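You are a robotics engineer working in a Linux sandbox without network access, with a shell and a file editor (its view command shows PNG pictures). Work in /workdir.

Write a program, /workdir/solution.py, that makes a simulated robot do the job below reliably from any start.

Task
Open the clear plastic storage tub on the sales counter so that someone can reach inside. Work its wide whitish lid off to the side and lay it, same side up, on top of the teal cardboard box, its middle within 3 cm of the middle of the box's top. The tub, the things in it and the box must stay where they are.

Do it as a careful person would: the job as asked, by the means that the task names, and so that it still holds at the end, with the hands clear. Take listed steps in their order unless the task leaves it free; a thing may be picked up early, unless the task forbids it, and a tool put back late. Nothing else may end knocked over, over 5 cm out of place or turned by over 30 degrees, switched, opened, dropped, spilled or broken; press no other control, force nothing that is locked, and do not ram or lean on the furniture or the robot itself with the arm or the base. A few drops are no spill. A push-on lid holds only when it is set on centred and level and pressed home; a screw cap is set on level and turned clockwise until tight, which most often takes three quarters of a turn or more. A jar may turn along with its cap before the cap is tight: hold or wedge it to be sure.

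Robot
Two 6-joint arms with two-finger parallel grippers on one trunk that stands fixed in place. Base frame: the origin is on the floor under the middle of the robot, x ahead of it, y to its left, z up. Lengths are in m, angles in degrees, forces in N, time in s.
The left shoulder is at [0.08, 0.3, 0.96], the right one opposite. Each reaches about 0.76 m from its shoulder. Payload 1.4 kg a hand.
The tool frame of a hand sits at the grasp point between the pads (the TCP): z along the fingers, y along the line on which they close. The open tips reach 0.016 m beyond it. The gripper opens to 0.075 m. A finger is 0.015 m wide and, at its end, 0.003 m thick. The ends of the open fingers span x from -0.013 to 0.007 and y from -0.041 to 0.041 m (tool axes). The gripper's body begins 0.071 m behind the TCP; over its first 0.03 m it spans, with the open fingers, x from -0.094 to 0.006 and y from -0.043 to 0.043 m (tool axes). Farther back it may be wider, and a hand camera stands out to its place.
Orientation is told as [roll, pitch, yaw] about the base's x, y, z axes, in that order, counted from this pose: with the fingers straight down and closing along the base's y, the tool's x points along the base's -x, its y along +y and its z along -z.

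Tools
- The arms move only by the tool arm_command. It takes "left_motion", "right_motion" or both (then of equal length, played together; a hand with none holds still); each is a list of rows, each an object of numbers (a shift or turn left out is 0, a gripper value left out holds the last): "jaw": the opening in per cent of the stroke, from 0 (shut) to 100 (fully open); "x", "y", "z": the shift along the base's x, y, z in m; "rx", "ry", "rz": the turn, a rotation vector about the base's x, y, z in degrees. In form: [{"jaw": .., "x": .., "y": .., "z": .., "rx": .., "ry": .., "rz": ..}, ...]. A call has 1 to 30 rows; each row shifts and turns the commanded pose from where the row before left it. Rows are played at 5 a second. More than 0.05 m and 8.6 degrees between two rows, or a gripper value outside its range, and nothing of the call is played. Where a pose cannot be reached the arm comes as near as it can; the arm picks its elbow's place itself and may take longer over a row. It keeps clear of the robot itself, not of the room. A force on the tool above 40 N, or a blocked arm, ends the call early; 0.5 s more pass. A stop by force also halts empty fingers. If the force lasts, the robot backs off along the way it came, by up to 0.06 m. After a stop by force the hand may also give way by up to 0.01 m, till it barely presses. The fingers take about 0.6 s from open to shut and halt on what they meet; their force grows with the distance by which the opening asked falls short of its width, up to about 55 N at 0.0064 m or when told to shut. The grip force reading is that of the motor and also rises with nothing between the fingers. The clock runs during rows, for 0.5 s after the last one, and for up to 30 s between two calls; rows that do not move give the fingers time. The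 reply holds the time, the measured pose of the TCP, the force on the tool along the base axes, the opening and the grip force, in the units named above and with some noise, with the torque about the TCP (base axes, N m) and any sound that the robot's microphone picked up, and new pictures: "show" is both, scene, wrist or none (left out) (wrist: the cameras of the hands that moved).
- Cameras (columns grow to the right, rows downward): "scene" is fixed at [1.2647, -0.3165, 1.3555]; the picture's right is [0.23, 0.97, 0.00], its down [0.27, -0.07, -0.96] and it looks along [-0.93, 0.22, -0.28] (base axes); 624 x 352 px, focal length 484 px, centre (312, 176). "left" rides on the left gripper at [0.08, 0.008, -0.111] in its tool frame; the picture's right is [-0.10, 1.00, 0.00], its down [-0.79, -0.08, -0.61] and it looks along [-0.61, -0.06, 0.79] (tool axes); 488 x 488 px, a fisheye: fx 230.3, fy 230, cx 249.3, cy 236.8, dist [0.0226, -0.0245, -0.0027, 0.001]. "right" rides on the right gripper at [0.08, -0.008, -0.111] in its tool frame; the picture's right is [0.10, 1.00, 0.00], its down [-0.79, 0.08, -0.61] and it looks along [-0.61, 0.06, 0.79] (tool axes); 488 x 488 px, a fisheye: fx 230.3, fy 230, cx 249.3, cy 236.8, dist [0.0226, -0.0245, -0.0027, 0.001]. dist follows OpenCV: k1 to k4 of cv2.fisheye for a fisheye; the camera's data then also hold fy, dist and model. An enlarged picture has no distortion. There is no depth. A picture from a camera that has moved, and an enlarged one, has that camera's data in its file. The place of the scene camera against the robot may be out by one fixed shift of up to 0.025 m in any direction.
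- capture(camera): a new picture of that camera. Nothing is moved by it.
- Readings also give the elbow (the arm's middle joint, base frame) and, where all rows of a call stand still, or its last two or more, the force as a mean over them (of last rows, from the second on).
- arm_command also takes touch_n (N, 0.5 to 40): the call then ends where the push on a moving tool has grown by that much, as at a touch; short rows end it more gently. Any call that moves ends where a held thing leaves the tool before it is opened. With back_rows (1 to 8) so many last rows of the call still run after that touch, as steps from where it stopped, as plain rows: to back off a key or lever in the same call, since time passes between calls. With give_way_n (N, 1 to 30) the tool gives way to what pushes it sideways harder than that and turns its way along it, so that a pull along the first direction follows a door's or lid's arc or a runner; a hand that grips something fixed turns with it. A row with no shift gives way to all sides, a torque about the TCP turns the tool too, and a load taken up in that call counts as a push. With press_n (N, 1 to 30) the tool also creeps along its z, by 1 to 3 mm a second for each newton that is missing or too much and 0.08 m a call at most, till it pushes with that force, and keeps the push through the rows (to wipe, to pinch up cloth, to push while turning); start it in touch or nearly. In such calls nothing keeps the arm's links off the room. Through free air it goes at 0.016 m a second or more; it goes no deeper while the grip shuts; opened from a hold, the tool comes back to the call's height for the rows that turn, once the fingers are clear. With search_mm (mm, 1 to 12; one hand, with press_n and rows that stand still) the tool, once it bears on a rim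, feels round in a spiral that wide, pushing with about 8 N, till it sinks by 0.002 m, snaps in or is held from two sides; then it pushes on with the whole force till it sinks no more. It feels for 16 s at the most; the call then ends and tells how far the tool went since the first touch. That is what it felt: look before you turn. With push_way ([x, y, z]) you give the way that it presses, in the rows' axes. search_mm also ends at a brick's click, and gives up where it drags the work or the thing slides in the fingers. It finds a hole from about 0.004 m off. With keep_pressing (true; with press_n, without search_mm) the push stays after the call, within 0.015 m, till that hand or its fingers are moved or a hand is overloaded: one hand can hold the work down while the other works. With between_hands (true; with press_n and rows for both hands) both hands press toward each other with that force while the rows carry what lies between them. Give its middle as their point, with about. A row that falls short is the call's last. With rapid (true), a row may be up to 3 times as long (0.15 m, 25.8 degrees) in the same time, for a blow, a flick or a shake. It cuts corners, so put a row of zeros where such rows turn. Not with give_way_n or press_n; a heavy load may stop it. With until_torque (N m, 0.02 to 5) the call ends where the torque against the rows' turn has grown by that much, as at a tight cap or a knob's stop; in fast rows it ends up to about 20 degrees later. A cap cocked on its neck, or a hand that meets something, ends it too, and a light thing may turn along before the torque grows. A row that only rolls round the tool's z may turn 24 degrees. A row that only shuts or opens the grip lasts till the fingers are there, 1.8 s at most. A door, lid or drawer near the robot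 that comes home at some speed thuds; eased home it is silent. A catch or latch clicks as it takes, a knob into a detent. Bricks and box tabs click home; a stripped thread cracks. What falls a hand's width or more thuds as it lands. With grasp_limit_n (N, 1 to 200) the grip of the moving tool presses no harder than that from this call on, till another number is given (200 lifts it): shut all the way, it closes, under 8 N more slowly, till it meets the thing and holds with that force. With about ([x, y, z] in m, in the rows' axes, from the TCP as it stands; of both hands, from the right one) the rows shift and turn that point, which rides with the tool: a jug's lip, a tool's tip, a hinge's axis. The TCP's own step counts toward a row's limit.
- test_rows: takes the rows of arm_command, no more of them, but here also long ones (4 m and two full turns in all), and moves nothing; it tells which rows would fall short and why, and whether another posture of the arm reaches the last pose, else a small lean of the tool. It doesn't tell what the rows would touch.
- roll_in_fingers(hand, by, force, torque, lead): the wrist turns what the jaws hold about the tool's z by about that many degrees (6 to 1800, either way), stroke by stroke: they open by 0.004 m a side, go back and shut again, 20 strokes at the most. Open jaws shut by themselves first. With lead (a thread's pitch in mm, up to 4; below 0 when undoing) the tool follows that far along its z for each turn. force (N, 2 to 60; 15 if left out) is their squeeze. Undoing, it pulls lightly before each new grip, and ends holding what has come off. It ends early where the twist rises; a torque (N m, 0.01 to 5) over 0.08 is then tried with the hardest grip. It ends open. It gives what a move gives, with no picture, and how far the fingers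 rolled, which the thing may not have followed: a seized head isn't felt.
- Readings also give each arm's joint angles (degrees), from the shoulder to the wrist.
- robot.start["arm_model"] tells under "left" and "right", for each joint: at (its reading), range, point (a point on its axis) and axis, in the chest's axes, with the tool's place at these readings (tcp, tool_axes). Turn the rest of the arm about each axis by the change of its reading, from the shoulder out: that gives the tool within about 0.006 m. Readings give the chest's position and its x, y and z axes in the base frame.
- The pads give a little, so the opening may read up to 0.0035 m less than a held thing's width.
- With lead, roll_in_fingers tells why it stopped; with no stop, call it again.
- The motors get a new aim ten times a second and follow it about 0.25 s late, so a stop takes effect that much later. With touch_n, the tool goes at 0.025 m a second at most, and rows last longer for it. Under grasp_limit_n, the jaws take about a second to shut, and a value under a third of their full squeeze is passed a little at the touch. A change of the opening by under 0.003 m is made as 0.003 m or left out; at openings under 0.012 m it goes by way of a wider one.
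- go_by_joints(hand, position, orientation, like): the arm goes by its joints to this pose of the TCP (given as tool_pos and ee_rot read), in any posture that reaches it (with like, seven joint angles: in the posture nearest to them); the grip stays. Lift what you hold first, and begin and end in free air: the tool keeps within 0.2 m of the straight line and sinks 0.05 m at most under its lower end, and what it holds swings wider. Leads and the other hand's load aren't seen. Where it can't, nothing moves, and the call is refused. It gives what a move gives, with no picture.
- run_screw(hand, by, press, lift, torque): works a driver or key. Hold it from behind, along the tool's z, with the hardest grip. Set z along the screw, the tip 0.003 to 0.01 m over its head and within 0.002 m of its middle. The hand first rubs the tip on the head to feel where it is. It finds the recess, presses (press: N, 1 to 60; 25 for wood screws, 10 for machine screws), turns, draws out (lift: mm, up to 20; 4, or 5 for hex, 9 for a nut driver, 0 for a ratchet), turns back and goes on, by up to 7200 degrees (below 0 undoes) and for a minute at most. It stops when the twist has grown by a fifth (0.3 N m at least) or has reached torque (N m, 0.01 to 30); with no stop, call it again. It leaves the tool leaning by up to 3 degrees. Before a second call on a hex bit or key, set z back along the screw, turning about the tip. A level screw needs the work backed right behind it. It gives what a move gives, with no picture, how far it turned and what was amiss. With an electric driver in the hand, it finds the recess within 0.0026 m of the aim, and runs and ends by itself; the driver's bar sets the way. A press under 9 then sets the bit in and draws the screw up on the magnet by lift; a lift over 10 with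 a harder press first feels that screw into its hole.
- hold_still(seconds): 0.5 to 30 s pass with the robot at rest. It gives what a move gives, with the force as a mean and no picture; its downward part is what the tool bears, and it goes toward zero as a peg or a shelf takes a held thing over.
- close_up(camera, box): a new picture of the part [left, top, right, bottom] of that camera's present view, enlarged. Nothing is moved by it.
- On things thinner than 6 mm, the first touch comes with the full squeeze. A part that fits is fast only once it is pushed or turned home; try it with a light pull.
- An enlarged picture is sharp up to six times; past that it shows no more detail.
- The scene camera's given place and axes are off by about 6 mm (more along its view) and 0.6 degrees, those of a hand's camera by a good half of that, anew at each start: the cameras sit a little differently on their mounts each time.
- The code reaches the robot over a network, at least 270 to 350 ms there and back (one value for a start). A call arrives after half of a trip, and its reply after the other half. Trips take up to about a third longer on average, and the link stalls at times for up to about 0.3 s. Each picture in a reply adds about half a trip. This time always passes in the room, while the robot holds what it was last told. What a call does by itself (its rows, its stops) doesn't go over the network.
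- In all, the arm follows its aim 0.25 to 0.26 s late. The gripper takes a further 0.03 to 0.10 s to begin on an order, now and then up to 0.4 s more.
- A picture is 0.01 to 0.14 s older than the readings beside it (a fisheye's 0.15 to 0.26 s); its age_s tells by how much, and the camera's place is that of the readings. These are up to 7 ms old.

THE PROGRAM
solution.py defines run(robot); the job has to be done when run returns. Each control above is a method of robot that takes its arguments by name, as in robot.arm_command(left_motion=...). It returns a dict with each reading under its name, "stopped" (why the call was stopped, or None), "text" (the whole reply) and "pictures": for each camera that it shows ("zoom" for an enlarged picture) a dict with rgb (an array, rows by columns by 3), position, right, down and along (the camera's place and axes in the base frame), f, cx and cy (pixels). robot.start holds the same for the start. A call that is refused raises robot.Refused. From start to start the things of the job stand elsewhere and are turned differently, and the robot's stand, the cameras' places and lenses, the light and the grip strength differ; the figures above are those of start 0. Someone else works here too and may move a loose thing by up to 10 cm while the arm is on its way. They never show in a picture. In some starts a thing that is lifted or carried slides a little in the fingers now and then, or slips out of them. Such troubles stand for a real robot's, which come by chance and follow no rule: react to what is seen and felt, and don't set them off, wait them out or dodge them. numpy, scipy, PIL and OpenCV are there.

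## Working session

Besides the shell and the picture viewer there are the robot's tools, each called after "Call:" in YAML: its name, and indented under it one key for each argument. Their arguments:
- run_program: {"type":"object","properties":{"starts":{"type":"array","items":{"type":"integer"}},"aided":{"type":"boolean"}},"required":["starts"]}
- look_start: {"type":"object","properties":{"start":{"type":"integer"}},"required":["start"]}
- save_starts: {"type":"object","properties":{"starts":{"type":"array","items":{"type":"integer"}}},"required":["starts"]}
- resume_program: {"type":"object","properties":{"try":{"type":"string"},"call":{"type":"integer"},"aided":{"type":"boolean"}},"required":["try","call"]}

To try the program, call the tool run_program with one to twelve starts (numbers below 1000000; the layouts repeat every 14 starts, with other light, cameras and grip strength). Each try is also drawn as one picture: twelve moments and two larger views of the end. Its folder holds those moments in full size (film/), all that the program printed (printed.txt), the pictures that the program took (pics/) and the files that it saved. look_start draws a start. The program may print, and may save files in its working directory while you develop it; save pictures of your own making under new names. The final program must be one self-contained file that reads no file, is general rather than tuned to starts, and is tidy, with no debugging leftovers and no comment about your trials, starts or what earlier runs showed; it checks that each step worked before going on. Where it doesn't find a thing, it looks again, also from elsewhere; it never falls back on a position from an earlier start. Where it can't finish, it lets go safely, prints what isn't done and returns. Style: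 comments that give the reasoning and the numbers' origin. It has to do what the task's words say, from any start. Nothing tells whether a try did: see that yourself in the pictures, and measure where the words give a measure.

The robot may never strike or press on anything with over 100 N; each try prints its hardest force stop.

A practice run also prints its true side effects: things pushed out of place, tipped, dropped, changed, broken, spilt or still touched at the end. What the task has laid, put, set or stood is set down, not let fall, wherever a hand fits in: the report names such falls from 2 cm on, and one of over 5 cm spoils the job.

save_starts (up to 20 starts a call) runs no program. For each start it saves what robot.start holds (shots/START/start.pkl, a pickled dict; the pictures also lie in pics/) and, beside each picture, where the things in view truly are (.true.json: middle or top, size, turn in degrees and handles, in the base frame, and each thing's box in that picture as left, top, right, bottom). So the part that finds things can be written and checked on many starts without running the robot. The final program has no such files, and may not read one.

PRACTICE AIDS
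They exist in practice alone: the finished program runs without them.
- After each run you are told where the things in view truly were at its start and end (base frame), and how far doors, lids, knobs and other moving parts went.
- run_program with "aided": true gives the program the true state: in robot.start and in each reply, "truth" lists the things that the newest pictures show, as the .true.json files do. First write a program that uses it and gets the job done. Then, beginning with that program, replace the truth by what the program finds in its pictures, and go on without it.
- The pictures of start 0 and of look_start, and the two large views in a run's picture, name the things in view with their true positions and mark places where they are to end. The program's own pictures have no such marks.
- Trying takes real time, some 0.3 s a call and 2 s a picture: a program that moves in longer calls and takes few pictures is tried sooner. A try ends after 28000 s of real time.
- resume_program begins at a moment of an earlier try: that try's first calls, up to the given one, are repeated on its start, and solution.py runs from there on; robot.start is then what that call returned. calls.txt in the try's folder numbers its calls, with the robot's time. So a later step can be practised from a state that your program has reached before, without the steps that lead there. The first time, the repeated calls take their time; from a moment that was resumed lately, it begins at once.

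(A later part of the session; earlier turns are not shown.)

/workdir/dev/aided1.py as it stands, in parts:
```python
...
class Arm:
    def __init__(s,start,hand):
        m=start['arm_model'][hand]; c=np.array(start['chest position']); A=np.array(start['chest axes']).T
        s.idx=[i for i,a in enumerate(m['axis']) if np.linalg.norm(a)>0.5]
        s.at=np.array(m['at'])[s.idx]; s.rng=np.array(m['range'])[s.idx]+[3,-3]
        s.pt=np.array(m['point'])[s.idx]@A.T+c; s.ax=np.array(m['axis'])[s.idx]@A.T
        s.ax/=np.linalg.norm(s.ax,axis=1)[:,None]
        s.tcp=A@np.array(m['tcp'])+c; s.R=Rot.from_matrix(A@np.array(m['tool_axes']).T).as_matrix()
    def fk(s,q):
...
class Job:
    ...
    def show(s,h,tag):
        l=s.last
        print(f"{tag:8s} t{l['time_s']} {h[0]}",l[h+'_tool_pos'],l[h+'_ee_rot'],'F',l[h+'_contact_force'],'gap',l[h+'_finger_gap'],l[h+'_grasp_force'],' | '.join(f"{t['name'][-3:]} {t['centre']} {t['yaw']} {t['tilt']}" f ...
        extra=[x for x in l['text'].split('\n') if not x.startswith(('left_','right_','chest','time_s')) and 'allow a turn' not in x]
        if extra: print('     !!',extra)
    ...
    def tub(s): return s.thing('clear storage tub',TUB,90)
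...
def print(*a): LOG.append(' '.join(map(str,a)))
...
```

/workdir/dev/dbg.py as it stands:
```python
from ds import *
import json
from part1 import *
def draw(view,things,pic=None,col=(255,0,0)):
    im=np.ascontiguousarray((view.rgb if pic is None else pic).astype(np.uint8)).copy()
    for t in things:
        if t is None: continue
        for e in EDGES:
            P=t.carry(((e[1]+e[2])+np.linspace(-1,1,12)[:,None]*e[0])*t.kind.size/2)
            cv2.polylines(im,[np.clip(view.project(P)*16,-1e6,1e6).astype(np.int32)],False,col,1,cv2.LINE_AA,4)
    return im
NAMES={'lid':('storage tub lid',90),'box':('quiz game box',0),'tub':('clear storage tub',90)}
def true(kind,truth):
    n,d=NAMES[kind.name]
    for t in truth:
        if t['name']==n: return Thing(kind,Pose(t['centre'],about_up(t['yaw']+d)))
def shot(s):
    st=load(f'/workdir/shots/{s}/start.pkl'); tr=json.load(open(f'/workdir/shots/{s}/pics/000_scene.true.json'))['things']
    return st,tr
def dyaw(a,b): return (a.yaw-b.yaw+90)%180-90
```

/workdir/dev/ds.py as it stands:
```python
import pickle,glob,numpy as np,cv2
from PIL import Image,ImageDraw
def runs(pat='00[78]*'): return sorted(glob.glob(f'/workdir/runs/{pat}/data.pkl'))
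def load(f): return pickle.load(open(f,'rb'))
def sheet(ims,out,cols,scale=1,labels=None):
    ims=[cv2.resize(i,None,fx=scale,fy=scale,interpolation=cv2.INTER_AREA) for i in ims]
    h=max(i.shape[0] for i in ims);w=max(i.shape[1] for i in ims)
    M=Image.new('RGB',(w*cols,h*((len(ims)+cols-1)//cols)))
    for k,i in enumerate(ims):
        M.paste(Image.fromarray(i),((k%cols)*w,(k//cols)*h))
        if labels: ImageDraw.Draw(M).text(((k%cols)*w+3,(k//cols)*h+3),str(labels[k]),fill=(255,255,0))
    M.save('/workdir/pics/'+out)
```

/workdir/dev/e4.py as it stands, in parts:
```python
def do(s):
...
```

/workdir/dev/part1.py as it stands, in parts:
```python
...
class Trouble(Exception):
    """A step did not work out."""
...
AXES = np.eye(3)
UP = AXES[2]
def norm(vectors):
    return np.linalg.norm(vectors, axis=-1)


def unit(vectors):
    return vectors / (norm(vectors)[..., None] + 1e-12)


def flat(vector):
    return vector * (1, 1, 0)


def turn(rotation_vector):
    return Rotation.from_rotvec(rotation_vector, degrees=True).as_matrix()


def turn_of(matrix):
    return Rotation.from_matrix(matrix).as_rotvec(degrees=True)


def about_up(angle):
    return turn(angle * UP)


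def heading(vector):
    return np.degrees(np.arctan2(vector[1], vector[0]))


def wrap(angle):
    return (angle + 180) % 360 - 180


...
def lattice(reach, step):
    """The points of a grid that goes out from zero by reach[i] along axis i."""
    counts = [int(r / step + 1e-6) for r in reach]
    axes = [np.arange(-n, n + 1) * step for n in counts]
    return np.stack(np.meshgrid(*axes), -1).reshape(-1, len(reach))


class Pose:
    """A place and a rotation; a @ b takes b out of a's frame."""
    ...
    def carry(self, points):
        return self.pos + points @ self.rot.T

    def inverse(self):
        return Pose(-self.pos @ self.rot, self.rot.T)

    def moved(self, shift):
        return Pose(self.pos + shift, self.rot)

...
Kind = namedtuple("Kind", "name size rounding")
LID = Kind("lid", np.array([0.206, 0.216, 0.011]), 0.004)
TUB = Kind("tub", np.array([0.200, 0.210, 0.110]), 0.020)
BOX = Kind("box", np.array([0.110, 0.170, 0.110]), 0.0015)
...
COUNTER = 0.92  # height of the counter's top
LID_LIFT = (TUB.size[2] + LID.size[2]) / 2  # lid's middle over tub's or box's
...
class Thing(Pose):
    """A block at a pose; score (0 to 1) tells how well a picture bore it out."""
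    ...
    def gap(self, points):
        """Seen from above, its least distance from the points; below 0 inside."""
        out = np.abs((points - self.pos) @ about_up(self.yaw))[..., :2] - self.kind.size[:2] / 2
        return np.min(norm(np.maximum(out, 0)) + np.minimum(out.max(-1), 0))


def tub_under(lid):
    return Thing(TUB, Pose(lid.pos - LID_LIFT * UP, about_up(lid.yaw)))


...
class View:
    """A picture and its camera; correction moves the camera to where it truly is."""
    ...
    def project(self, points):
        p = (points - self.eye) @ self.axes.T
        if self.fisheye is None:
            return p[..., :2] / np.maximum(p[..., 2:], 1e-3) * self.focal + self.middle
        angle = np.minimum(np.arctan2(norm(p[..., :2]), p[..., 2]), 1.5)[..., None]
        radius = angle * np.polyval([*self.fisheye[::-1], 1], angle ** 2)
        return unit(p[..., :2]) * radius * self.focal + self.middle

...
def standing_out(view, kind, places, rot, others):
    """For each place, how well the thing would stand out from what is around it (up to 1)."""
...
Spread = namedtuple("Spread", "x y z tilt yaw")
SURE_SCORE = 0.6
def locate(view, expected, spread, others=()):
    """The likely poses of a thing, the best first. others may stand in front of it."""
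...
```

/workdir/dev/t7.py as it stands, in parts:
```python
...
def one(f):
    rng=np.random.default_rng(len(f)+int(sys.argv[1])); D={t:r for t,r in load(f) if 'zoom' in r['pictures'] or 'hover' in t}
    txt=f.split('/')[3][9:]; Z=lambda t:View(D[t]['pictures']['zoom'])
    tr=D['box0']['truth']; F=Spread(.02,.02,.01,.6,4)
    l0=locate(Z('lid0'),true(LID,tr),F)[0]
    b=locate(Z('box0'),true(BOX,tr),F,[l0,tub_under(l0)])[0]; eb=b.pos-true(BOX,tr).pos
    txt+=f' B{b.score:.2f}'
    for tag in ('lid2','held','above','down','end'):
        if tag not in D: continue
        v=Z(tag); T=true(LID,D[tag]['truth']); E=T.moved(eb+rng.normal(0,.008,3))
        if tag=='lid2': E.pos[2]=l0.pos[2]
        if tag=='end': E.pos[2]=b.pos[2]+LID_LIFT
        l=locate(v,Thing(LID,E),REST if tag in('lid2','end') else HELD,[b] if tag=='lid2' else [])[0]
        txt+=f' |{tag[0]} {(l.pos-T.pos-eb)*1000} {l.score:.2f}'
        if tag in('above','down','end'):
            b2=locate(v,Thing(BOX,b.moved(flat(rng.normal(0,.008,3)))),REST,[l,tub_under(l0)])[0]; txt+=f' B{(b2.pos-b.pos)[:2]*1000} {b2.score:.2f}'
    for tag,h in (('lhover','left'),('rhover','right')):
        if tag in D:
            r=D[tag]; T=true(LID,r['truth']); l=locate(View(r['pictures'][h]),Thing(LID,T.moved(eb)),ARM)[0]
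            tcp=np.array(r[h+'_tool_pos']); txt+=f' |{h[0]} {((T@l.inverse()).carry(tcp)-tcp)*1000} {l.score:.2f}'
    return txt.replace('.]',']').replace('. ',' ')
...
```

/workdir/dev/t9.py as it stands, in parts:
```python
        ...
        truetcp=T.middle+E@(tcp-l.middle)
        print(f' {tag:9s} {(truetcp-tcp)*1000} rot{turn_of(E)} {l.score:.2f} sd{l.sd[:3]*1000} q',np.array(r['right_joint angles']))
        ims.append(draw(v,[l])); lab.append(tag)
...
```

```bash
cd /workdir/dev && cat > part2.py <<'E'


# ---------------------------------------------------------------------- arms

def hand_rot(yaw, dip, roll):
    """Fingers towards yaw and dip below the level. At roll 0 the camera is on top;
    at roll 90 it is on the left and the fingers close up and down."""
    return about_up(yaw) @ turn([0, dip - 90, 0]) @ np.diag([-1.0, 1, -1]) @ about_up(roll)


# Where the hands wait, well over everything on the counter and out of each other's way.
# From its place the left camera has tub and box in the half of its view that the hand leaves free.
WAITING = {"left": Pose((0.38, 0.37, 1.28), hand_rot(-20, 35, 0)),
           "right": Pose((0.30, -0.40, 1.16), hand_rot(-10, 50, 20))}


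class Chain:
    """An arm's kinematics, in the frame of its readings."""

    def __init__(self, start, hand):
        model = start["arm_model"][hand]
        chest = Pose(start["chest position"], np.transpose(start["chest axes"]))
        self.real = norm(np.array(model["axis"])) > 0.5  # one of the seven readings is no joint
        self.at = np.array(model["at"])[self.real]
        self.limits = np.array(model["range"])[self.real] + (3, -3)
        self.points = chest.carry(np.array(model["point"])[self.real])
        self.axes = unit(np.array(model["axis"])[self.real] @ chest.rot.T)
        self.tool = chest @ Pose(model["tcp"], Rotation.from_matrix(np.transpose(model["tool_axes"])).as_matrix())

    def forward(self, joints):
        """The tool's pose, and a point on each joint's axis and its direction."""
        link, points, axes = Pose((0, 0, 0)), [], []
        for point, axis, rot in zip(self.points, self.axes, turn(self.axes * (joints - self.at)[:, None])):
            points.append(link.carry(point))
            axes.append(link.rot @ axis)
            link = link @ Pose(point - rot @ point, rot)
        return link @ self.tool, np.array(points), np.array(axes)

    def solve(self, goal):
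        """The joint angles for a pose, elbow up and not near stretched; None if there are none."""
        joints = np.array([heading(goal.pos - self.points[0]), 25, 100, 0, 90, 0])
        for _ in range(50):
            tool, points, axes = self.forward(joints)
            error = np.r_[goal.pos - tool.pos, 0.2 * np.radians(turn_of(goal.rot @ tool.rot.T))]
            if norm(error) < 0.0005:
                return joints if joints[2] > 30 else None
            slopes = np.vstack([np.cross(axes, tool.pos - points).T, 0.2 * axes.T])
            change = np.degrees(np.linalg.solve(slopes.T @ slopes + 1e-4 * np.eye(6), slopes.T @ error))
            joints = np.clip(joints + change * min(1, 25 / np.abs(change).max()), *self.limits.T)
        return None


class Arm:
    """An arm, moved in the scene camera's frame."""

    def __init__(self, robot, hand):
        self.robot, self.hand = robot, hand
        self.chain = Chain(robot.start, hand)
        # From readings to the scene camera's frame. Over the counter these change by
        # only some 4 mm and 1.5 degrees, so one look near the lid will do.
        self.offset, self.twist = np.zeros(3), AXES
        # How far the hand has stayed behind its orders. The joints give about 0.17 N/mm,
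        # so this tells a touch far better than the force, which friction swamps.
        self.lag = np.zeros(3)
        self.take_in(robot.start)

    def take_in(self, reply):
        rot = Rotation.from_euler("xyz", reply[self.hand + "_ee_rot"], degrees=True).as_matrix()
        self.read = Pose(reply[self.hand + "_tool_pos"], rot @ np.diag([-1.0, 1, -1]))
        self.joints = np.array(reply[self.hand + "_joint angles"])[self.chain.real]
        self.opening = reply[self.hand + "_finger_gap"]

    @property
    def pose(self):
        return Pose(self.read.pos + self.offset, self.twist @ self.read.rot)

    def as_read(self, pose):
        return Pose(pose.pos - self.offset, self.twist.T @ pose.rot)

    def correct(self, error):
        """Learn that the hand is truly at error @ pose."""
        true = error @ self.pose
        self.offset, self.twist = true.pos - self.read.pos, true.rot @ self.read.rot.T

    def reaches(self, *poses):
        return all(self.chain.solve(self.as_read(pose)) is not None for pose in poses)

    def view(self):
        picture = self.robot.capture(camera=self.hand)["pictures"][self.hand]
        return View(picture, self.pose @ self.read.inverse())

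    def play(self, steps, **jaw):
        """steps: rows of shift and turn."""
        for first in range(0, len(steps), 30):
            part, before = np.array(steps[first:first + 30]), self.read.pos
            rows = [dict(zip(("x", "y", "z", "rx", "ry", "rz"), step.tolist()), **jaw) for step in part]
            reply = self.robot.arm_command(**{self.hand + "_motion": rows})
            self.take_in(reply)
            self.lag += part[:, :3].sum(0) - (self.read.pos - before)
            if reply["stopped"]:
                raise Trouble(f"the {self.hand} arm was stopped ({reply['stopped']})")

    def set_jaw(self, per_cent):
        self.play(np.zeros((1, 6)), jaw=per_cent)

    def shift(self, shift, spin=(0, 0, 0), pace=0.02):
        """Move straight, by pace and 4 degrees a row at the most."""
        rows = int(np.ceil(max(1, norm(shift) / pace, norm(np.array(spin)) / 4)))
        self.play([np.r_[shift, spin] / rows] * rows)

    def line(self, goal, pace=0.02):
        self.shift(goal.pos - self.pose.pos, turn_of(goal.rot @ self.pose.rot.T), pace)

    def settle(self, goal, within=0.004, pace=0.02):
        """Go straight to a pose, then make up for what sag and friction have left."""
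        for _ in range(4):
            self.line(goal, pace)
            if norm(goal.pos - self.pose.pos) < within and norm(turn_of(goal.rot @ self.pose.rot.T)) < 1.5:
                return
        if norm(goal.pos - self.pose.pos) > within + 0.012:
            raise Trouble(f"the {self.hand} hand does not get to its place")

    def swing(self, read_goal, **jaw):
        """A long move, straight in the joints' angles, so that no row is out of reach."""
        goal = self.chain.solve(read_goal)
        if goal is None:
            raise Trouble(f"a place is out of the {self.hand} arm's reach")
        for count in range(2, 90):
            way = [self.chain.forward(joints)[0] for joints in np.linspace(self.joints, goal, count)]
            steps = np.array([np.r_[b.pos - a.pos, turn_of(b.rot @ a.rot.T)] for a, b in zip(way, way[1:])])
            if norm(steps[:, :3]).max() < 0.04 and norm(steps[:, 3:]).max() < 8:  # under a row's limits
                break
        self.play(steps, **jaw)

    def stand_by(self):
        if norm(WAITING[self.hand].pos - self.read.pos) > 0.04:
            self.swing(WAITING[self.hand])

    def hover(self, goal, jaw):
        """Go to a pose high over the counter; from low down, by way of the waiting place."""
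        if self.read.pos[2] < WAITING["right"].pos[2] - 0.07:
            self.stand_by()
        self.swing(self.as_read(goal), jaw=jaw)


# ------------------------------------------------------------------ planning

def border(corners):
    """Points 12 mm apart round a polygon."""
    corners = np.array(corners, float)
    return np.vstack([np.linspace(a, b, int(norm(b - a) / 0.012) + 1, endpoint=False)
                      for a, b in zip(corners, np.roll(corners, -1, 0))])


# The level hand seen from above, in tool axes: a finger, which widens to one side,
# and the body with camera and wrist. Both reach below the tops of tub and box.
TIP = 0.016  # the fingertips lie this far beyond the tool's point
FINGER = border([(-0.013, 0, TIP), (0.007, 0, TIP), (0, 0, -0.071), (-0.075, 0, -0.071)])
BODY = border([(-0.094, 0, -0.071), (0.006, 0, -0.071), (0.105, 0, -0.085),
               (0.105, 0, -0.21), (0, 0, -0.28), (-0.094, 0, -0.28)])
HAND = np.vstack([FINGER, BODY])
FINGERS = Kind("fingers", np.array([0.06, 0.05, 0.12]), 0)  # a block round them, as they hide the lid
FINGERS_ON_TOOL = Pose((-0.015, 0, -0.04))
LID_RIM = border(np.array([(1, 1, 0), (1, -1, 0), (-1, -1, 0), (-1, 1, 0)]) * LID.size / 2)

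GRIP_DEPTH = 0.036  # this much of the pads bears the lid's weight with only a slight droop
OVERHANG = 0.058  # leaves the lower tip 2 cm off the tub, and the lid's middle 4 cm inside the rim
CARRY_HEIGHT = 0.065  # the hand's body, 43 mm deep, then passes 2 cm over tub and box
EASY_YAW = 25  # the right wrist has most room when the fingers point about this way


def tightness(gap, wanted):
    """The cost of a gap that is less than wanted: 1 for 1 cm."""
    return (max(0, wanted - gap) / 0.01) ** 2


def backed_off(hand, lid):
    """The hand drawn straight back until it is 3 cm clear of the lid."""
    for way in np.arange(0.05, 0.15, 0.005):
        back = hand.moved(-way * unit(flat(hand.rot[:, 2])))
        if lid.gap(back.carry(HAND)) > 0.03:
            break
    return back


def workable(arm, hand, lid):
    return arm.reaches(hand, hand.moved(CARRY_HEIGHT * UP), backed_off(hand, lid))


def choose_set_down(arm, grip, box, tub, yaw_now):
    """Cost and pose of the lid on the box, for a hand at grip in the lid's frame.
    The lid may be turned at will, and shifted by 8 mm of the 30 allowed, to gain room."""
    options = []
    for yaw in range(-45, 96, 5):
        rot = about_up(yaw - heading(grip.rot[:, 2]))
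        for way in (np.zeros(3), box.pos - tub.pos, rot @ grip.pos):
            lid = Thing(LID, Pose(box.pos + LID_LIFT * UP + 0.008 * unit(flat(way)), rot))
            hand = (lid @ grip).carry(HAND)
            cost = (2 * tightness(box.gap(hand), 0.025) + tightness(tub.gap(hand), 0.03)
                    + tightness(tub.gap(lid.carry(LID_RIM)), 0.02) + 0.3 * way.any()
                    + ((yaw - yaw_now) / 60) ** 2 + ((yaw - EASY_YAW) / 60) ** 2)
            options.append((cost, lid))
    options.sort(key=lambda option: option[0])
    return next((option for option in options[:15] if workable(arm, option[1] @ grip, option[1])), None)


def choose_grasp(arm, lid, box, tub):
    """The hand's pose on the lid that leaves most room, here and at the box; None if none fits."""
    options = []
    for side, share, slant in product(range(4), np.linspace(-1, 1, 9), range(-30, 41, 10)):
        deep, wide = np.roll(LID.size[:2], side) / 2 - GRIP_DEPTH
        tip = about_up(lid.yaw + 90 * side) @ (-deep, share * wide, 0)
        yaw = wrap(lid.yaw + 90 * side + slant)
        if not -35 < yaw < 90:
            continue
        rot = hand_rot(yaw, 0, 90)
        hand = Pose(lid.pos + tip - TIP * rot[:, 2], rot)
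        lever = abs(tip @ rot[:, 0])  # weight to one side of the narrow fingers twists them
        gaps = tub.gap(hand.carry(HAND)), box.gap(hand.carry(HAND)), lid.gap(hand.carry(BODY))
        if lever < 0.075 and min(gaps) > 0.008:
            cost = sum(map(tightness, gaps, (0.018, 0.035, 0.02)))
            options.append((cost + (lever / 0.06) ** 2 + ((yaw - EASY_YAW) / 40) ** 2, hand, yaw))
    best, least = None, np.inf
    for cost, hand, yaw in sorted(options, key=lambda option: option[0])[:30]:
        if cost < least and workable(arm, hand, lid):
            set_down = choose_set_down(arm, Pose(lid.pos, about_up(lid.yaw)).inverse() @ hand, box, tub, yaw)
            if set_down and cost + set_down[0] < least:
                best, least = hand, cost + set_down[0]
    return best


def choose_slide(arm, lid, box, tub):
    """Where the lid is to be slid: square to the tub, so that two rims bear it all the way,
    and if that will do towards the robot, where the right hand comes from."""
    towards_robot = unit(flat(arm.chain.points[0] - tub.pos)) - AXES[0]
    for way in sorted((about_up(tub.yaw + 90 * side)[:, 0] for side in range(4)),
                      key=lambda way: -way @ towards_robot):
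        slid = Thing(LID, Pose(flat(tub.pos) + OVERHANG * way + lid.pos[2] * UP, about_up(lid.yaw)))
        if box.gap(slid.carry(LID_RIM)) > 0.005 and choose_grasp(arm, slid, box, tub):
            return slid.pos
    raise Trouble("there is no side from which the right hand could take the lid")


# ------------------------------------------------------------------- the job

# At the first look: anywhere in the arms' reach, standing on the counter, any way round.
# The scene camera's place may be 3 cm out, and its axes 0.6 degrees.
FIRST_GUESS = Pose((0.55, 0, COUNTER + BOX.size[2] / 2))
ANYWHERE = Spread(0.085, 0.19, 0.015, 0.6, 60)
RESTING = Spread(0.012, 0.012, 0.0025, 0.6, 4)  # seen before, so its height is known
HELD = Spread(0.008, 0.008, 0.008, 3, 3)  # known from the arm's readings
BY_HAND = Spread(0.02, 0.02, 0.02, 4, 4)  # seen by a hand whose readings are out
MOVED = 0.045  # someone may shift a thing by 10 cm; the search goes three times this far

FIRST_PRESS = 0.046  # lag for about 8 N: the tips then hold better on the lid than it on the rim
GOOD_ENOUGH = 0.02  # of the 3 cm allowed, leaving 1 cm for the error of seeing
ALLOWED = 0.03
ROUNDS = 8


def surest(things):
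    return things[0] if things[0].score > SURE_SCORE else None


class Job:
    def __init__(self, robot):
        self.robot = robot
        self.left, self.right = Arm(robot, "left"), Arm(robot, "right")
        self.lid = self.box = self.tub = None
        self.tub_from_lid = None  # where the tub was in the lid's frame at the last look
        self.grip = None  # while the lid is held: the right hand in the lid's frame
        self.press = FIRST_PRESS
        self.scene = View(robot.start["pictures"]["scene"])

    # -- looking

    def new_scene(self):
        self.scene = View(self.robot.capture(camera="scene")["pictures"]["scene"])
        return self.scene

    def others(self, kind):
        """What may hide a thing of this kind."""
        things = [thing for thing in (self.lid, self.box) if thing and thing.kind is not kind]
        if self.tub and kind is BOX:
            things.append(self.tub)
        if self.grip:
            things.append(Thing(FINGERS, self.right.pose @ FINGERS_ON_TOOL))
        return things

    def look_closely(self, expected, spread):
        """The thing in an enlarged picture of where it is expected, or None."""
        pixels = self.scene.project(expected.corners())
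        low, high = np.maximum(pixels.min(0) - 30, 0), np.minimum(pixels.max(0) + 30, self.scene.size)
        if (high - low).min() < 40:
            return None
        reply = self.robot.close_up(camera="scene", box=[int(v) for v in (*low, *high)])
        return surest(locate(View(reply["pictures"]["zoom"]), expected, spread, self.others(expected.kind)))

    def candidates(self, view, expected, spread):
        others = self.others(expected.kind)
        things = locate(view, expected, spread, others)
        if self.tub is None and expected.kind is LID:
            # A white cloth on the counter can look just like it, but has no tub under it.
            things.sort(key=lambda lid: -lid.score - 0.5 * standing_out(
                view, TUB, tub_under(lid).pos[None], lid.rot, [lid, *others])[0])
        return things

    def look_widely(self, expected, spread):
        """The thing from the whole scene picture, then enlarged, or None."""
        rough = self.candidates(self.new_scene(), expected, spread)[0]
        if rough.score < SURE_SCORE - 0.2:
            return None
        # The yaw stays free: only the enlarged picture tells the lid's length from its width.
        return self.look_closely(rough, spread._replace(x=0.014, y=0.014, z=min(spread.z, 0.014)))

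    def look_from_above(self, expected, spread):
        """The thing as the left camera sees it from its waiting place, or None."""
        self.left.stand_by()
        view = self.left.view()
        for known in (self.lid, self.box):
            if known and known.kind is not expected.kind and self.align(self.left, known, view):
                view = self.left.view()
                break
        return surest(self.candidates(view, expected, Spread(*np.maximum(spread, BY_HAND))))

    def find(self, expected, spread):
        """Look where the thing should be, then round about, then from elsewhere."""
        wide = spread._replace(x=max(spread.x, MOVED), y=max(spread.y, MOVED), yaw=max(spread.yaw, 15))
        thing = (spread is not ANYWHERE and self.look_closely(expected, spread)
                 or self.look_widely(expected, wide) or self.look_from_above(expected, wide))
        if not thing:
            raise Trouble(f"the {expected.kind.name} is not to be seen")
        return thing

    def align(self, arm, thing, view):
        """Correct an arm by where its camera sees a known thing. False if it does not see it."""
        seen = surest(locate(view, thing, BY_HAND, self.others(thing.kind)))
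        if seen:
            arm.correct(thing @ seen.inverse())
        return bool(seen)

    def look_at_box(self):
        if self.off_middle() < 0.06:  # then the lid may hide too much of it to search for it anew
            self.box = self.look_closely(self.box, RESTING) or self.box
        else:
            self.box = self.find(self.box, RESTING)

    def look_at_tub(self):
        """The clear tub shows too faintly to be measured as well as its lid was. So it is
        taken to be where it was, or to have gone with the lid, unless it plainly is not."""
        view, others = self.new_scene(), self.others(TUB)

        def best_near(pose, reach, step):
            places = pose.pos + lattice((reach, reach, 0), step)
            contrast = standing_out(view, TUB, places, pose.rot, others)
            return contrast.max(), Pose(places[contrast.argmax()], pose.rot)

        options = [(best_near(self.tub, 0.006, 0.006)[0], self.tub)]
        if self.tub_from_lid:
            along = self.lid @ self.tub_from_lid
            options.append((best_near(along, 0.006, 0.006)[0] - 0.1, along))
        for yaw in range(-30, 31, 10):
            contrast, pose = best_near(Pose(self.tub.pos, about_up(self.tub.yaw + yaw)), 3 * MOVED, 0.008)
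            options.append((contrast - 0.25, pose))
        self.tub = Thing(TUB, max(options, key=lambda option: option[0])[1])

    def look_around(self):
        if self.tub is None:
            self.box = self.find(Thing(BOX, FIRST_GUESS), ANYWHERE)
            self.lid = self.find(Thing(LID, FIRST_GUESS.moved(LID_LIFT * UP)), ANYWHERE)
            self.tub = tub_under(self.lid)
        else:
            self.lid = self.find(self.lid, RESTING)
            self.look_at_box()
            self.look_at_tub()
        self.tub_from_lid = self.lid.inverse() @ self.tub if self.lid_on_tub() else None

    def confirm(self, thing):
        """Make sure that a thing is still where it was."""
        if norm(self.find(thing, RESTING).pos - thing.pos) > 0.012:
            raise Trouble(f"the {thing.kind.name} has been moved")

    def off_middle(self):
        return norm(flat(self.lid.pos - self.box.pos))

    def lid_on_tub(self):
        return self.tub.gap(self.lid.pos) < 0

    # -- sliding the lid

    def slide_lid(self):
        arm, goal = self.left, choose_slide(self.right, self.lid, self.box, self.tub)
        if norm(goal - self.lid.pos) < 0.005:
            raise Trouble("sliding the lid brings nothing")
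        way = unit(goal - self.lid.pos)
        yaw = heading(self.lid.pos - arm.chain.points[0])
        rot, ahead = hand_rot(yaw, 50, 90), about_up(yaw)[:, 0]
        for height in (0.12, 0.16, 0.20):  # from here the camera looks down on the whole lid
            arm.hover(Pose(self.lid.pos + height * UP - 0.06 * ahead, rot), jaw=0)
            if self.align(arm, self.lid, arm.view()):
                break
        else:
            raise Trouble("the left camera does not see the lid")
        self.confirm(self.lid)

        # A little off the middle on the leading side: there the rims always bear the push.
        spot = self.lid.pos + 0.008 * way + LID.size[2] / 2 * UP
        touch = Pose(spot - TIP * rot[:, 2], rot)
        arm.settle(touch.moved(0.045 * UP), within=0.006)
        self.confirm(self.lid)
        arm.line(touch.moved(0.012 * UP), pace=0.01)
        arm.lag[:] = 0
        try:
            self.press_down(touch, ahead)
            self.draw_lid(goal, way)
        finally:
            # Taking back just the lag lets the fingers come off without pushing the lid on.
            arm.shift(0.01 * UP - arm.lag, pace=0.01)
            arm.shift(0.05 * UP)
            arm.stand_by()

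    def press_down(self, touch, ahead):
        arm = self.left
        while -arm.lag[2] < self.press - 0.003:
            if arm.pose.pos[2] < touch.pos[2] - 0.025:
                raise Trouble("the left fingers find no lid")
            # Under load the arm straightens and its tip would creep ahead; the slant undoes that.
            depth = min(0.016, self.press + arm.lag[2])
            arm.shift(-depth * (UP + 0.375 * ahead), pace=0.005)

    def draw_lid(self, goal, way):
        arm = self.left
        for _ in range(4):
            rest = flat(goal - self.lid.pos)
            if rest @ way < 0.005:
                return
            tip = arm.pose.carry(TIP * AXES[2])
            if self.tub.gap(tip + rest) > -0.018:  # pressing beyond the rim would tip the lid
                return
            arm.shift(rest, pace=0.006)
            drawn = flat(arm.pose.carry(TIP * AXES[2]) - tip)
            seen = self.look_closely(Thing(LID, self.lid.moved(drawn / 2)), RESTING)
            if seen is None:
                self.lid = Thing(LID, self.lid.moved(drawn))
                return
            skid, self.lid = (drawn - (seen.pos - self.lid.pos)) @ way, seen
            if skid > 0.015:
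                self.press = min(self.press + 0.012, 0.07)
                return

    # -- moving the lid

    def take_lid(self, hand):
        arm = self.right
        for back, height, dip in ((0.04, 0.16, 10), (0.05, 0.14, 0), (0.08, 0.18, 15)):
            above = Pose(hand.pos + height * UP - back * hand.rot[:, 2],
                         hand_rot(heading(hand.rot[:, 2]), dip, 90))
            if arm.reaches(above):
                arm.hover(above, jaw=70)  # 52 mm: 2 cm of play over and under the lid
                if self.align(arm, self.lid, arm.view()):
                    break
        else:
            raise Trouble("the right camera does not see the lid")
        self.confirm(self.lid)
        self.look_at_box()
        hand = choose_grasp(arm, self.lid, self.box, self.tub)
        if hand is None:
            raise Trouble("the right hand has no room to take the lid")

        before = backed_off(hand, self.lid)
        arm.line(before.moved(CARRY_HEIGHT * UP))
        arm.settle(before)
        self.confirm(self.lid)
        arm.settle(hand, pace=0.012)
        grip = self.lid.inverse() @ arm.pose
        arm.set_jaw(30)
        arm.set_jaw(0)
        self.grip = grip
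        self.check_hold()

    def check_hold(self):
        """The opening reads up to 3.5 mm under the lid's thickness, and near 0 without it."""
        if not 0.005 < self.right.opening < LID.size[2] + 0.006:
            self.grip = None
            raise Trouble("the lid is not between the fingers")

    def look_at_held_lid(self):
        """The lid droops in the fingers and may slide in them: see anew how it is held."""
        self.check_hold()
        expected = Thing(LID, self.right.pose @ self.grip.inverse())
        self.lid = (self.look_closely(expected, HELD)
                    or self.look_closely(expected, Spread(0.02, 0.02, 0.012, 5, 10)) or expected)
        self.grip = self.lid.inverse() @ self.right.pose

    def lift_lid(self, rest_height):
        arm = self.right
        rise = rest_height + CARRY_HEIGHT - (arm.pose @ self.grip.inverse()).pos[2]
        arm.settle(arm.pose.moved(rise * UP), within=0.01, pace=0.01)
        self.look_at_held_lid()

    def lower_lid(self, place):
        """Bring the lid down on a place until what is under it takes over its weight."""
        arm = self.right
        arm.line((place @ self.grip).moved(0.012 * UP), pace=0.01)
        held_up = 0
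        for _ in range(10):
            arm.lag[:] = 0
            arm.shift(-0.006 * UP, pace=0.003)
            held_up = max(0, held_up - arm.lag[2] - 0.001)  # 1 mm a step is only friction
            if held_up > 0.005:
                return
        raise Trouble("nothing takes over the lid's weight")

    def set_lid_on_box(self):
        arm = self.right
        for height in (CARRY_HEIGHT, 0.035):
            choice = choose_set_down(arm, self.grip, self.box, self.tub, heading(arm.pose.rot[:, 2]))
            if choice is None:
                raise Trouble("the box is out of the right arm's reach")
            place, box = choice[1], self.box
            arm.settle((place @ self.grip).moved(height * UP), within=0.005)
            self.look_at_held_lid()
            self.box = self.find(box, RESTING) if height == CARRY_HEIGHT else box
            if norm(self.box.pos - box.pos) > 0.012:
                raise Trouble("the box has been moved")
        self.lower_lid(place)
        self.look_at_held_lid()
        self.look_at_box()
        if self.off_middle() > GOOD_ENOUGH or self.lid.pos[2] > place.pos[2] + 0.012:
            raise Trouble("the lid has not come down on the box's middle")

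    def put_lid_back(self, place):
        self.lift_lid(place.pos[2])
        self.right.settle((place @ self.grip).moved(CARRY_HEIGHT * UP), within=0.006)
        self.look_at_held_lid()
        self.lower_lid(place)

    def withdraw(self):
        """Let go, and take the right hand back and up without touching the lid."""
        arm = self.right
        was = arm.pose
        if self.grip:
            self.lid = Thing(LID, Pose(flat(self.lid.pos) + (self.box.pos[2] + LID_LIFT) * UP, about_up(self.lid.yaw)))
            self.grip = None
            arm.set_jaw(22)  # a little at first, so that the lid settles softly
            was = was.moved(0.006 * UP)  # the hand sinks by about this as it lets go
        if was.pos[2] < self.lid.pos[2] + 0.04:
            arm.set_jaw(95)
            level = Pose(was.pos, hand_rot(heading(was.rot[:, 2]), 0, 90))
            arm.line(level)
            if self.lid.gap(level.carry(HAND)) < 0.02:
                arm.line(backed_off(level, self.lid).moved(-0.01 * level.rot[:, 2]), pace=0.012)
            arm.shift(0.11 * UP)
        arm.stand_by()

    def move_lid(self, hand):
        try:
            self.take_lid(hand)
            origin = self.lid
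            for _ in range(4):
                try:
                    self.lift_lid(origin.pos[2])
                    self.look_at_box()
                    self.look_at_tub()
                    return self.set_lid_on_box()
                except Trouble as trouble:
                    self.check_hold()
                    print(f"Trying again, as {trouble}.")
            self.put_lid_back(origin)
        finally:
            self.withdraw()

    def advance(self):
        """Take the step that is due."""
        far_enough = not self.lid_on_tub() or norm(flat(self.lid.pos - self.tub.pos)) > OVERHANG - 0.01
        hand = far_enough and choose_grasp(self.right, self.lid, self.box, self.tub)
        if hand:
            self.left.stand_by()
            self.move_lid(hand)
        elif self.lid_on_tub():
            self.slide_lid()
        else:
            raise Trouble("the right hand cannot take the lid where it lies")


def run(robot):
    job = Job(robot)
    off_middle = None
    for rounds_left in reversed(range(ROUNDS)):
        try:
            off_middle = None
            job.look_around()
            off_middle = job.off_middle()
            if off_middle < GOOD_ENOUGH or not rounds_left:
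                break
            job.advance()
        except (Trouble, robot.Refused) as trouble:
            print(f"Looking again, as {trouble}.")
    if off_middle is not None and off_middle < ALLOWED:
        print(f"Done: the lid lies on the box, {off_middle * 1000:.0f} mm from its middle.")
    else:
        print("Not done: the lid does not lie on the middle of the box. The hands hold nothing.")
E
cat part1.py part2.py > main.py && cat > t12.py <<'E'
from main import *
from ds import load
import time
np.set_printoptions(precision=3,suppress=True,linewidth=200)
class R: pass
r=R(); r.start=load('/workdir/shots/0/start.pkl')
for h in('left','right'):
    a=Arm(r,h); q=a.chain.solve(WAITING[h]); print(h,q)
    for j in np.linspace(a.joints,q,7): print('  ',a.chain.forward(j)[0].carry(np.array([0,0,0.016])))
import json
from dbg import true,shot
import part1,main
for s in range(14):
    st,tr=shot(s); r.start=st; a=Arm(r,'right'); l=Arm(r,'left')
    T={k.name:Thing(k,true(getattr(part1,k.name.upper()),tr)) for k in (LID,BOX,TUB)}
    t0=time.time(); g=choose_slide(a,T['lid'],T['box'],T['tub']); lid=Thing(LID,Pose(g,T['lid'].rot))
    hand=choose_grasp(a,lid,T['box'],T['tub']); grip=lid.inverse()@hand
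    c,p=choose_set_down(a,grip,T['box'],T['tub'],heading(hand.rot[:,2])); H=(p@grip)
    yaw=heading(T['lid'].pos-l.chain.points[0]); rot,ahead=hand_rot(yaw,50,90),about_up(yaw)[:,0]
    ok=[l.reaches(Pose(T['lid'].pos+h*UP-0.06*ahead,rot)) for h in(.12,.16,.2)]+[l.reaches(Pose(T['lid'].pos+h*UP,rot)) for h in(.06,-0.05)]
    ok2=[a.reaches(Pose(hand.pos+h*UP-b*hand.rot[:,2],hand_rot(heading(hand.rot[:,2]),d,90))) for b,h,d in ((0.04, 0.16, 10), (0.05, 0.14, 0), (0.08, 0.18, 15))]
    print(s,g-T['lid'].pos,hand.pos-lid.pos,round(heading(hand.rot[:,2])),'put',round(heading(H.rot[:,2])),f"{c:.1f} gaps {T['box'].gap(H.carry(HAND)):.3f} {T['tub'].gap(p.carry(LID_RIM)):.3f}",np.array(ok+ok2,int),f'{time.time()-t0:.1f}s')
E
python3 t12.py
```

```text
left NoneTraceback (most recent call last):
  File "/workdir/dev/t12.py", line 9, in <module>
    for j in np.linspace(a.joints,q,7): print('  ',a.chain.forward(j)[0].carry(np.array([0,0,0.016])))
             ~~~~~~~~~~~^^^^^^^^^^^^^^
    delta = np.subtract(stop, start, dtype=type(dt))
TypeError: unsupported operand type(s) for -: 'NoneType' and 'float'
```

```bash
cd /workdir/dev && cat > t13.py <<'E'
from main import *
from ds import load
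np.set_printoptions(precision=2,suppress=True,linewidth=200)
class R: pass
r=R(); r.start=load('/workdir/shots/0/start.pkl')
a=Arm(r,'left')
for p in [(0.38,0.37,1.28),(0.40,0.36,1.25),(0.36,0.38,1.24)]:
  for yaw in(0,-10,-20):
    for dip in(25,35):
        q=a.chain.solve(Pose(p,hand_rot(yaw,dip,0))); print(p,yaw,dip,q)
E
python3 t13.py
```

```text
(0.38, 0.37, 1.28) 0 25 [-20.47  -8.28  59.11  65.59  71.52  -8.95]
(0.38, 0.37, 1.28) 0 35 None
(0.38, 0.37, 1.28) -10 25 [-26.12  -4.62  54.48  70.13  57.71 -17.13]
(0.38, 0.37, 1.28) -10 35 None
(0.38, 0.37, 1.28) -20 25 [-30.5    1.58  45.94  78.69  45.63 -27.12]
(0.38, 0.37, 1.28) -20 35 None
(0.4, 0.36, 1.25) 0 25 [-16.13 -11.62  71.87  55.64  75.42  -6.97]
(0.4, 0.36, 1.25) 0 35 [-14.71   0.66  50.59  74.61  77.99  -8.55]
(0.4, 0.36, 1.25) -10 25 [-21.6   -8.98  68.91  58.75  61.65 -14.57]
(0.4, 0.36, 1.25) -10 35 [-18.99   3.89  45.87  78.91  66.6  -17.63]
(0.4, 0.36, 1.25) -20 25 [-26.02  -4.42  63.35  64.91  49.3  -23.63]
(0.4, 0.36, 1.25) -20 35 None
(0.36, 0.38, 1.24) 0 25 [-25.53 -18.38  78.75  56.93  67.   -11.41]
(0.36, 0.38, 1.24) 0 35 [-22.97  -7.65  61.15  73.71  71.35 -13.66]
(0.36, 0.38, 1.24) -10 25 [-31.26 -14.82  75.11  61.48  53.29 -20.34]
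(0.36, 0.38, 1.24) -10 35 [-27.54  -3.95  56.41  78.98  60.06 -23.78]
(0.36, 0.38, 1.24) -20 25 [-35.49  -9.23  68.77  69.86  41.68 -31.56]
(0.36, 0.38, 1.24) -20 35 None
```

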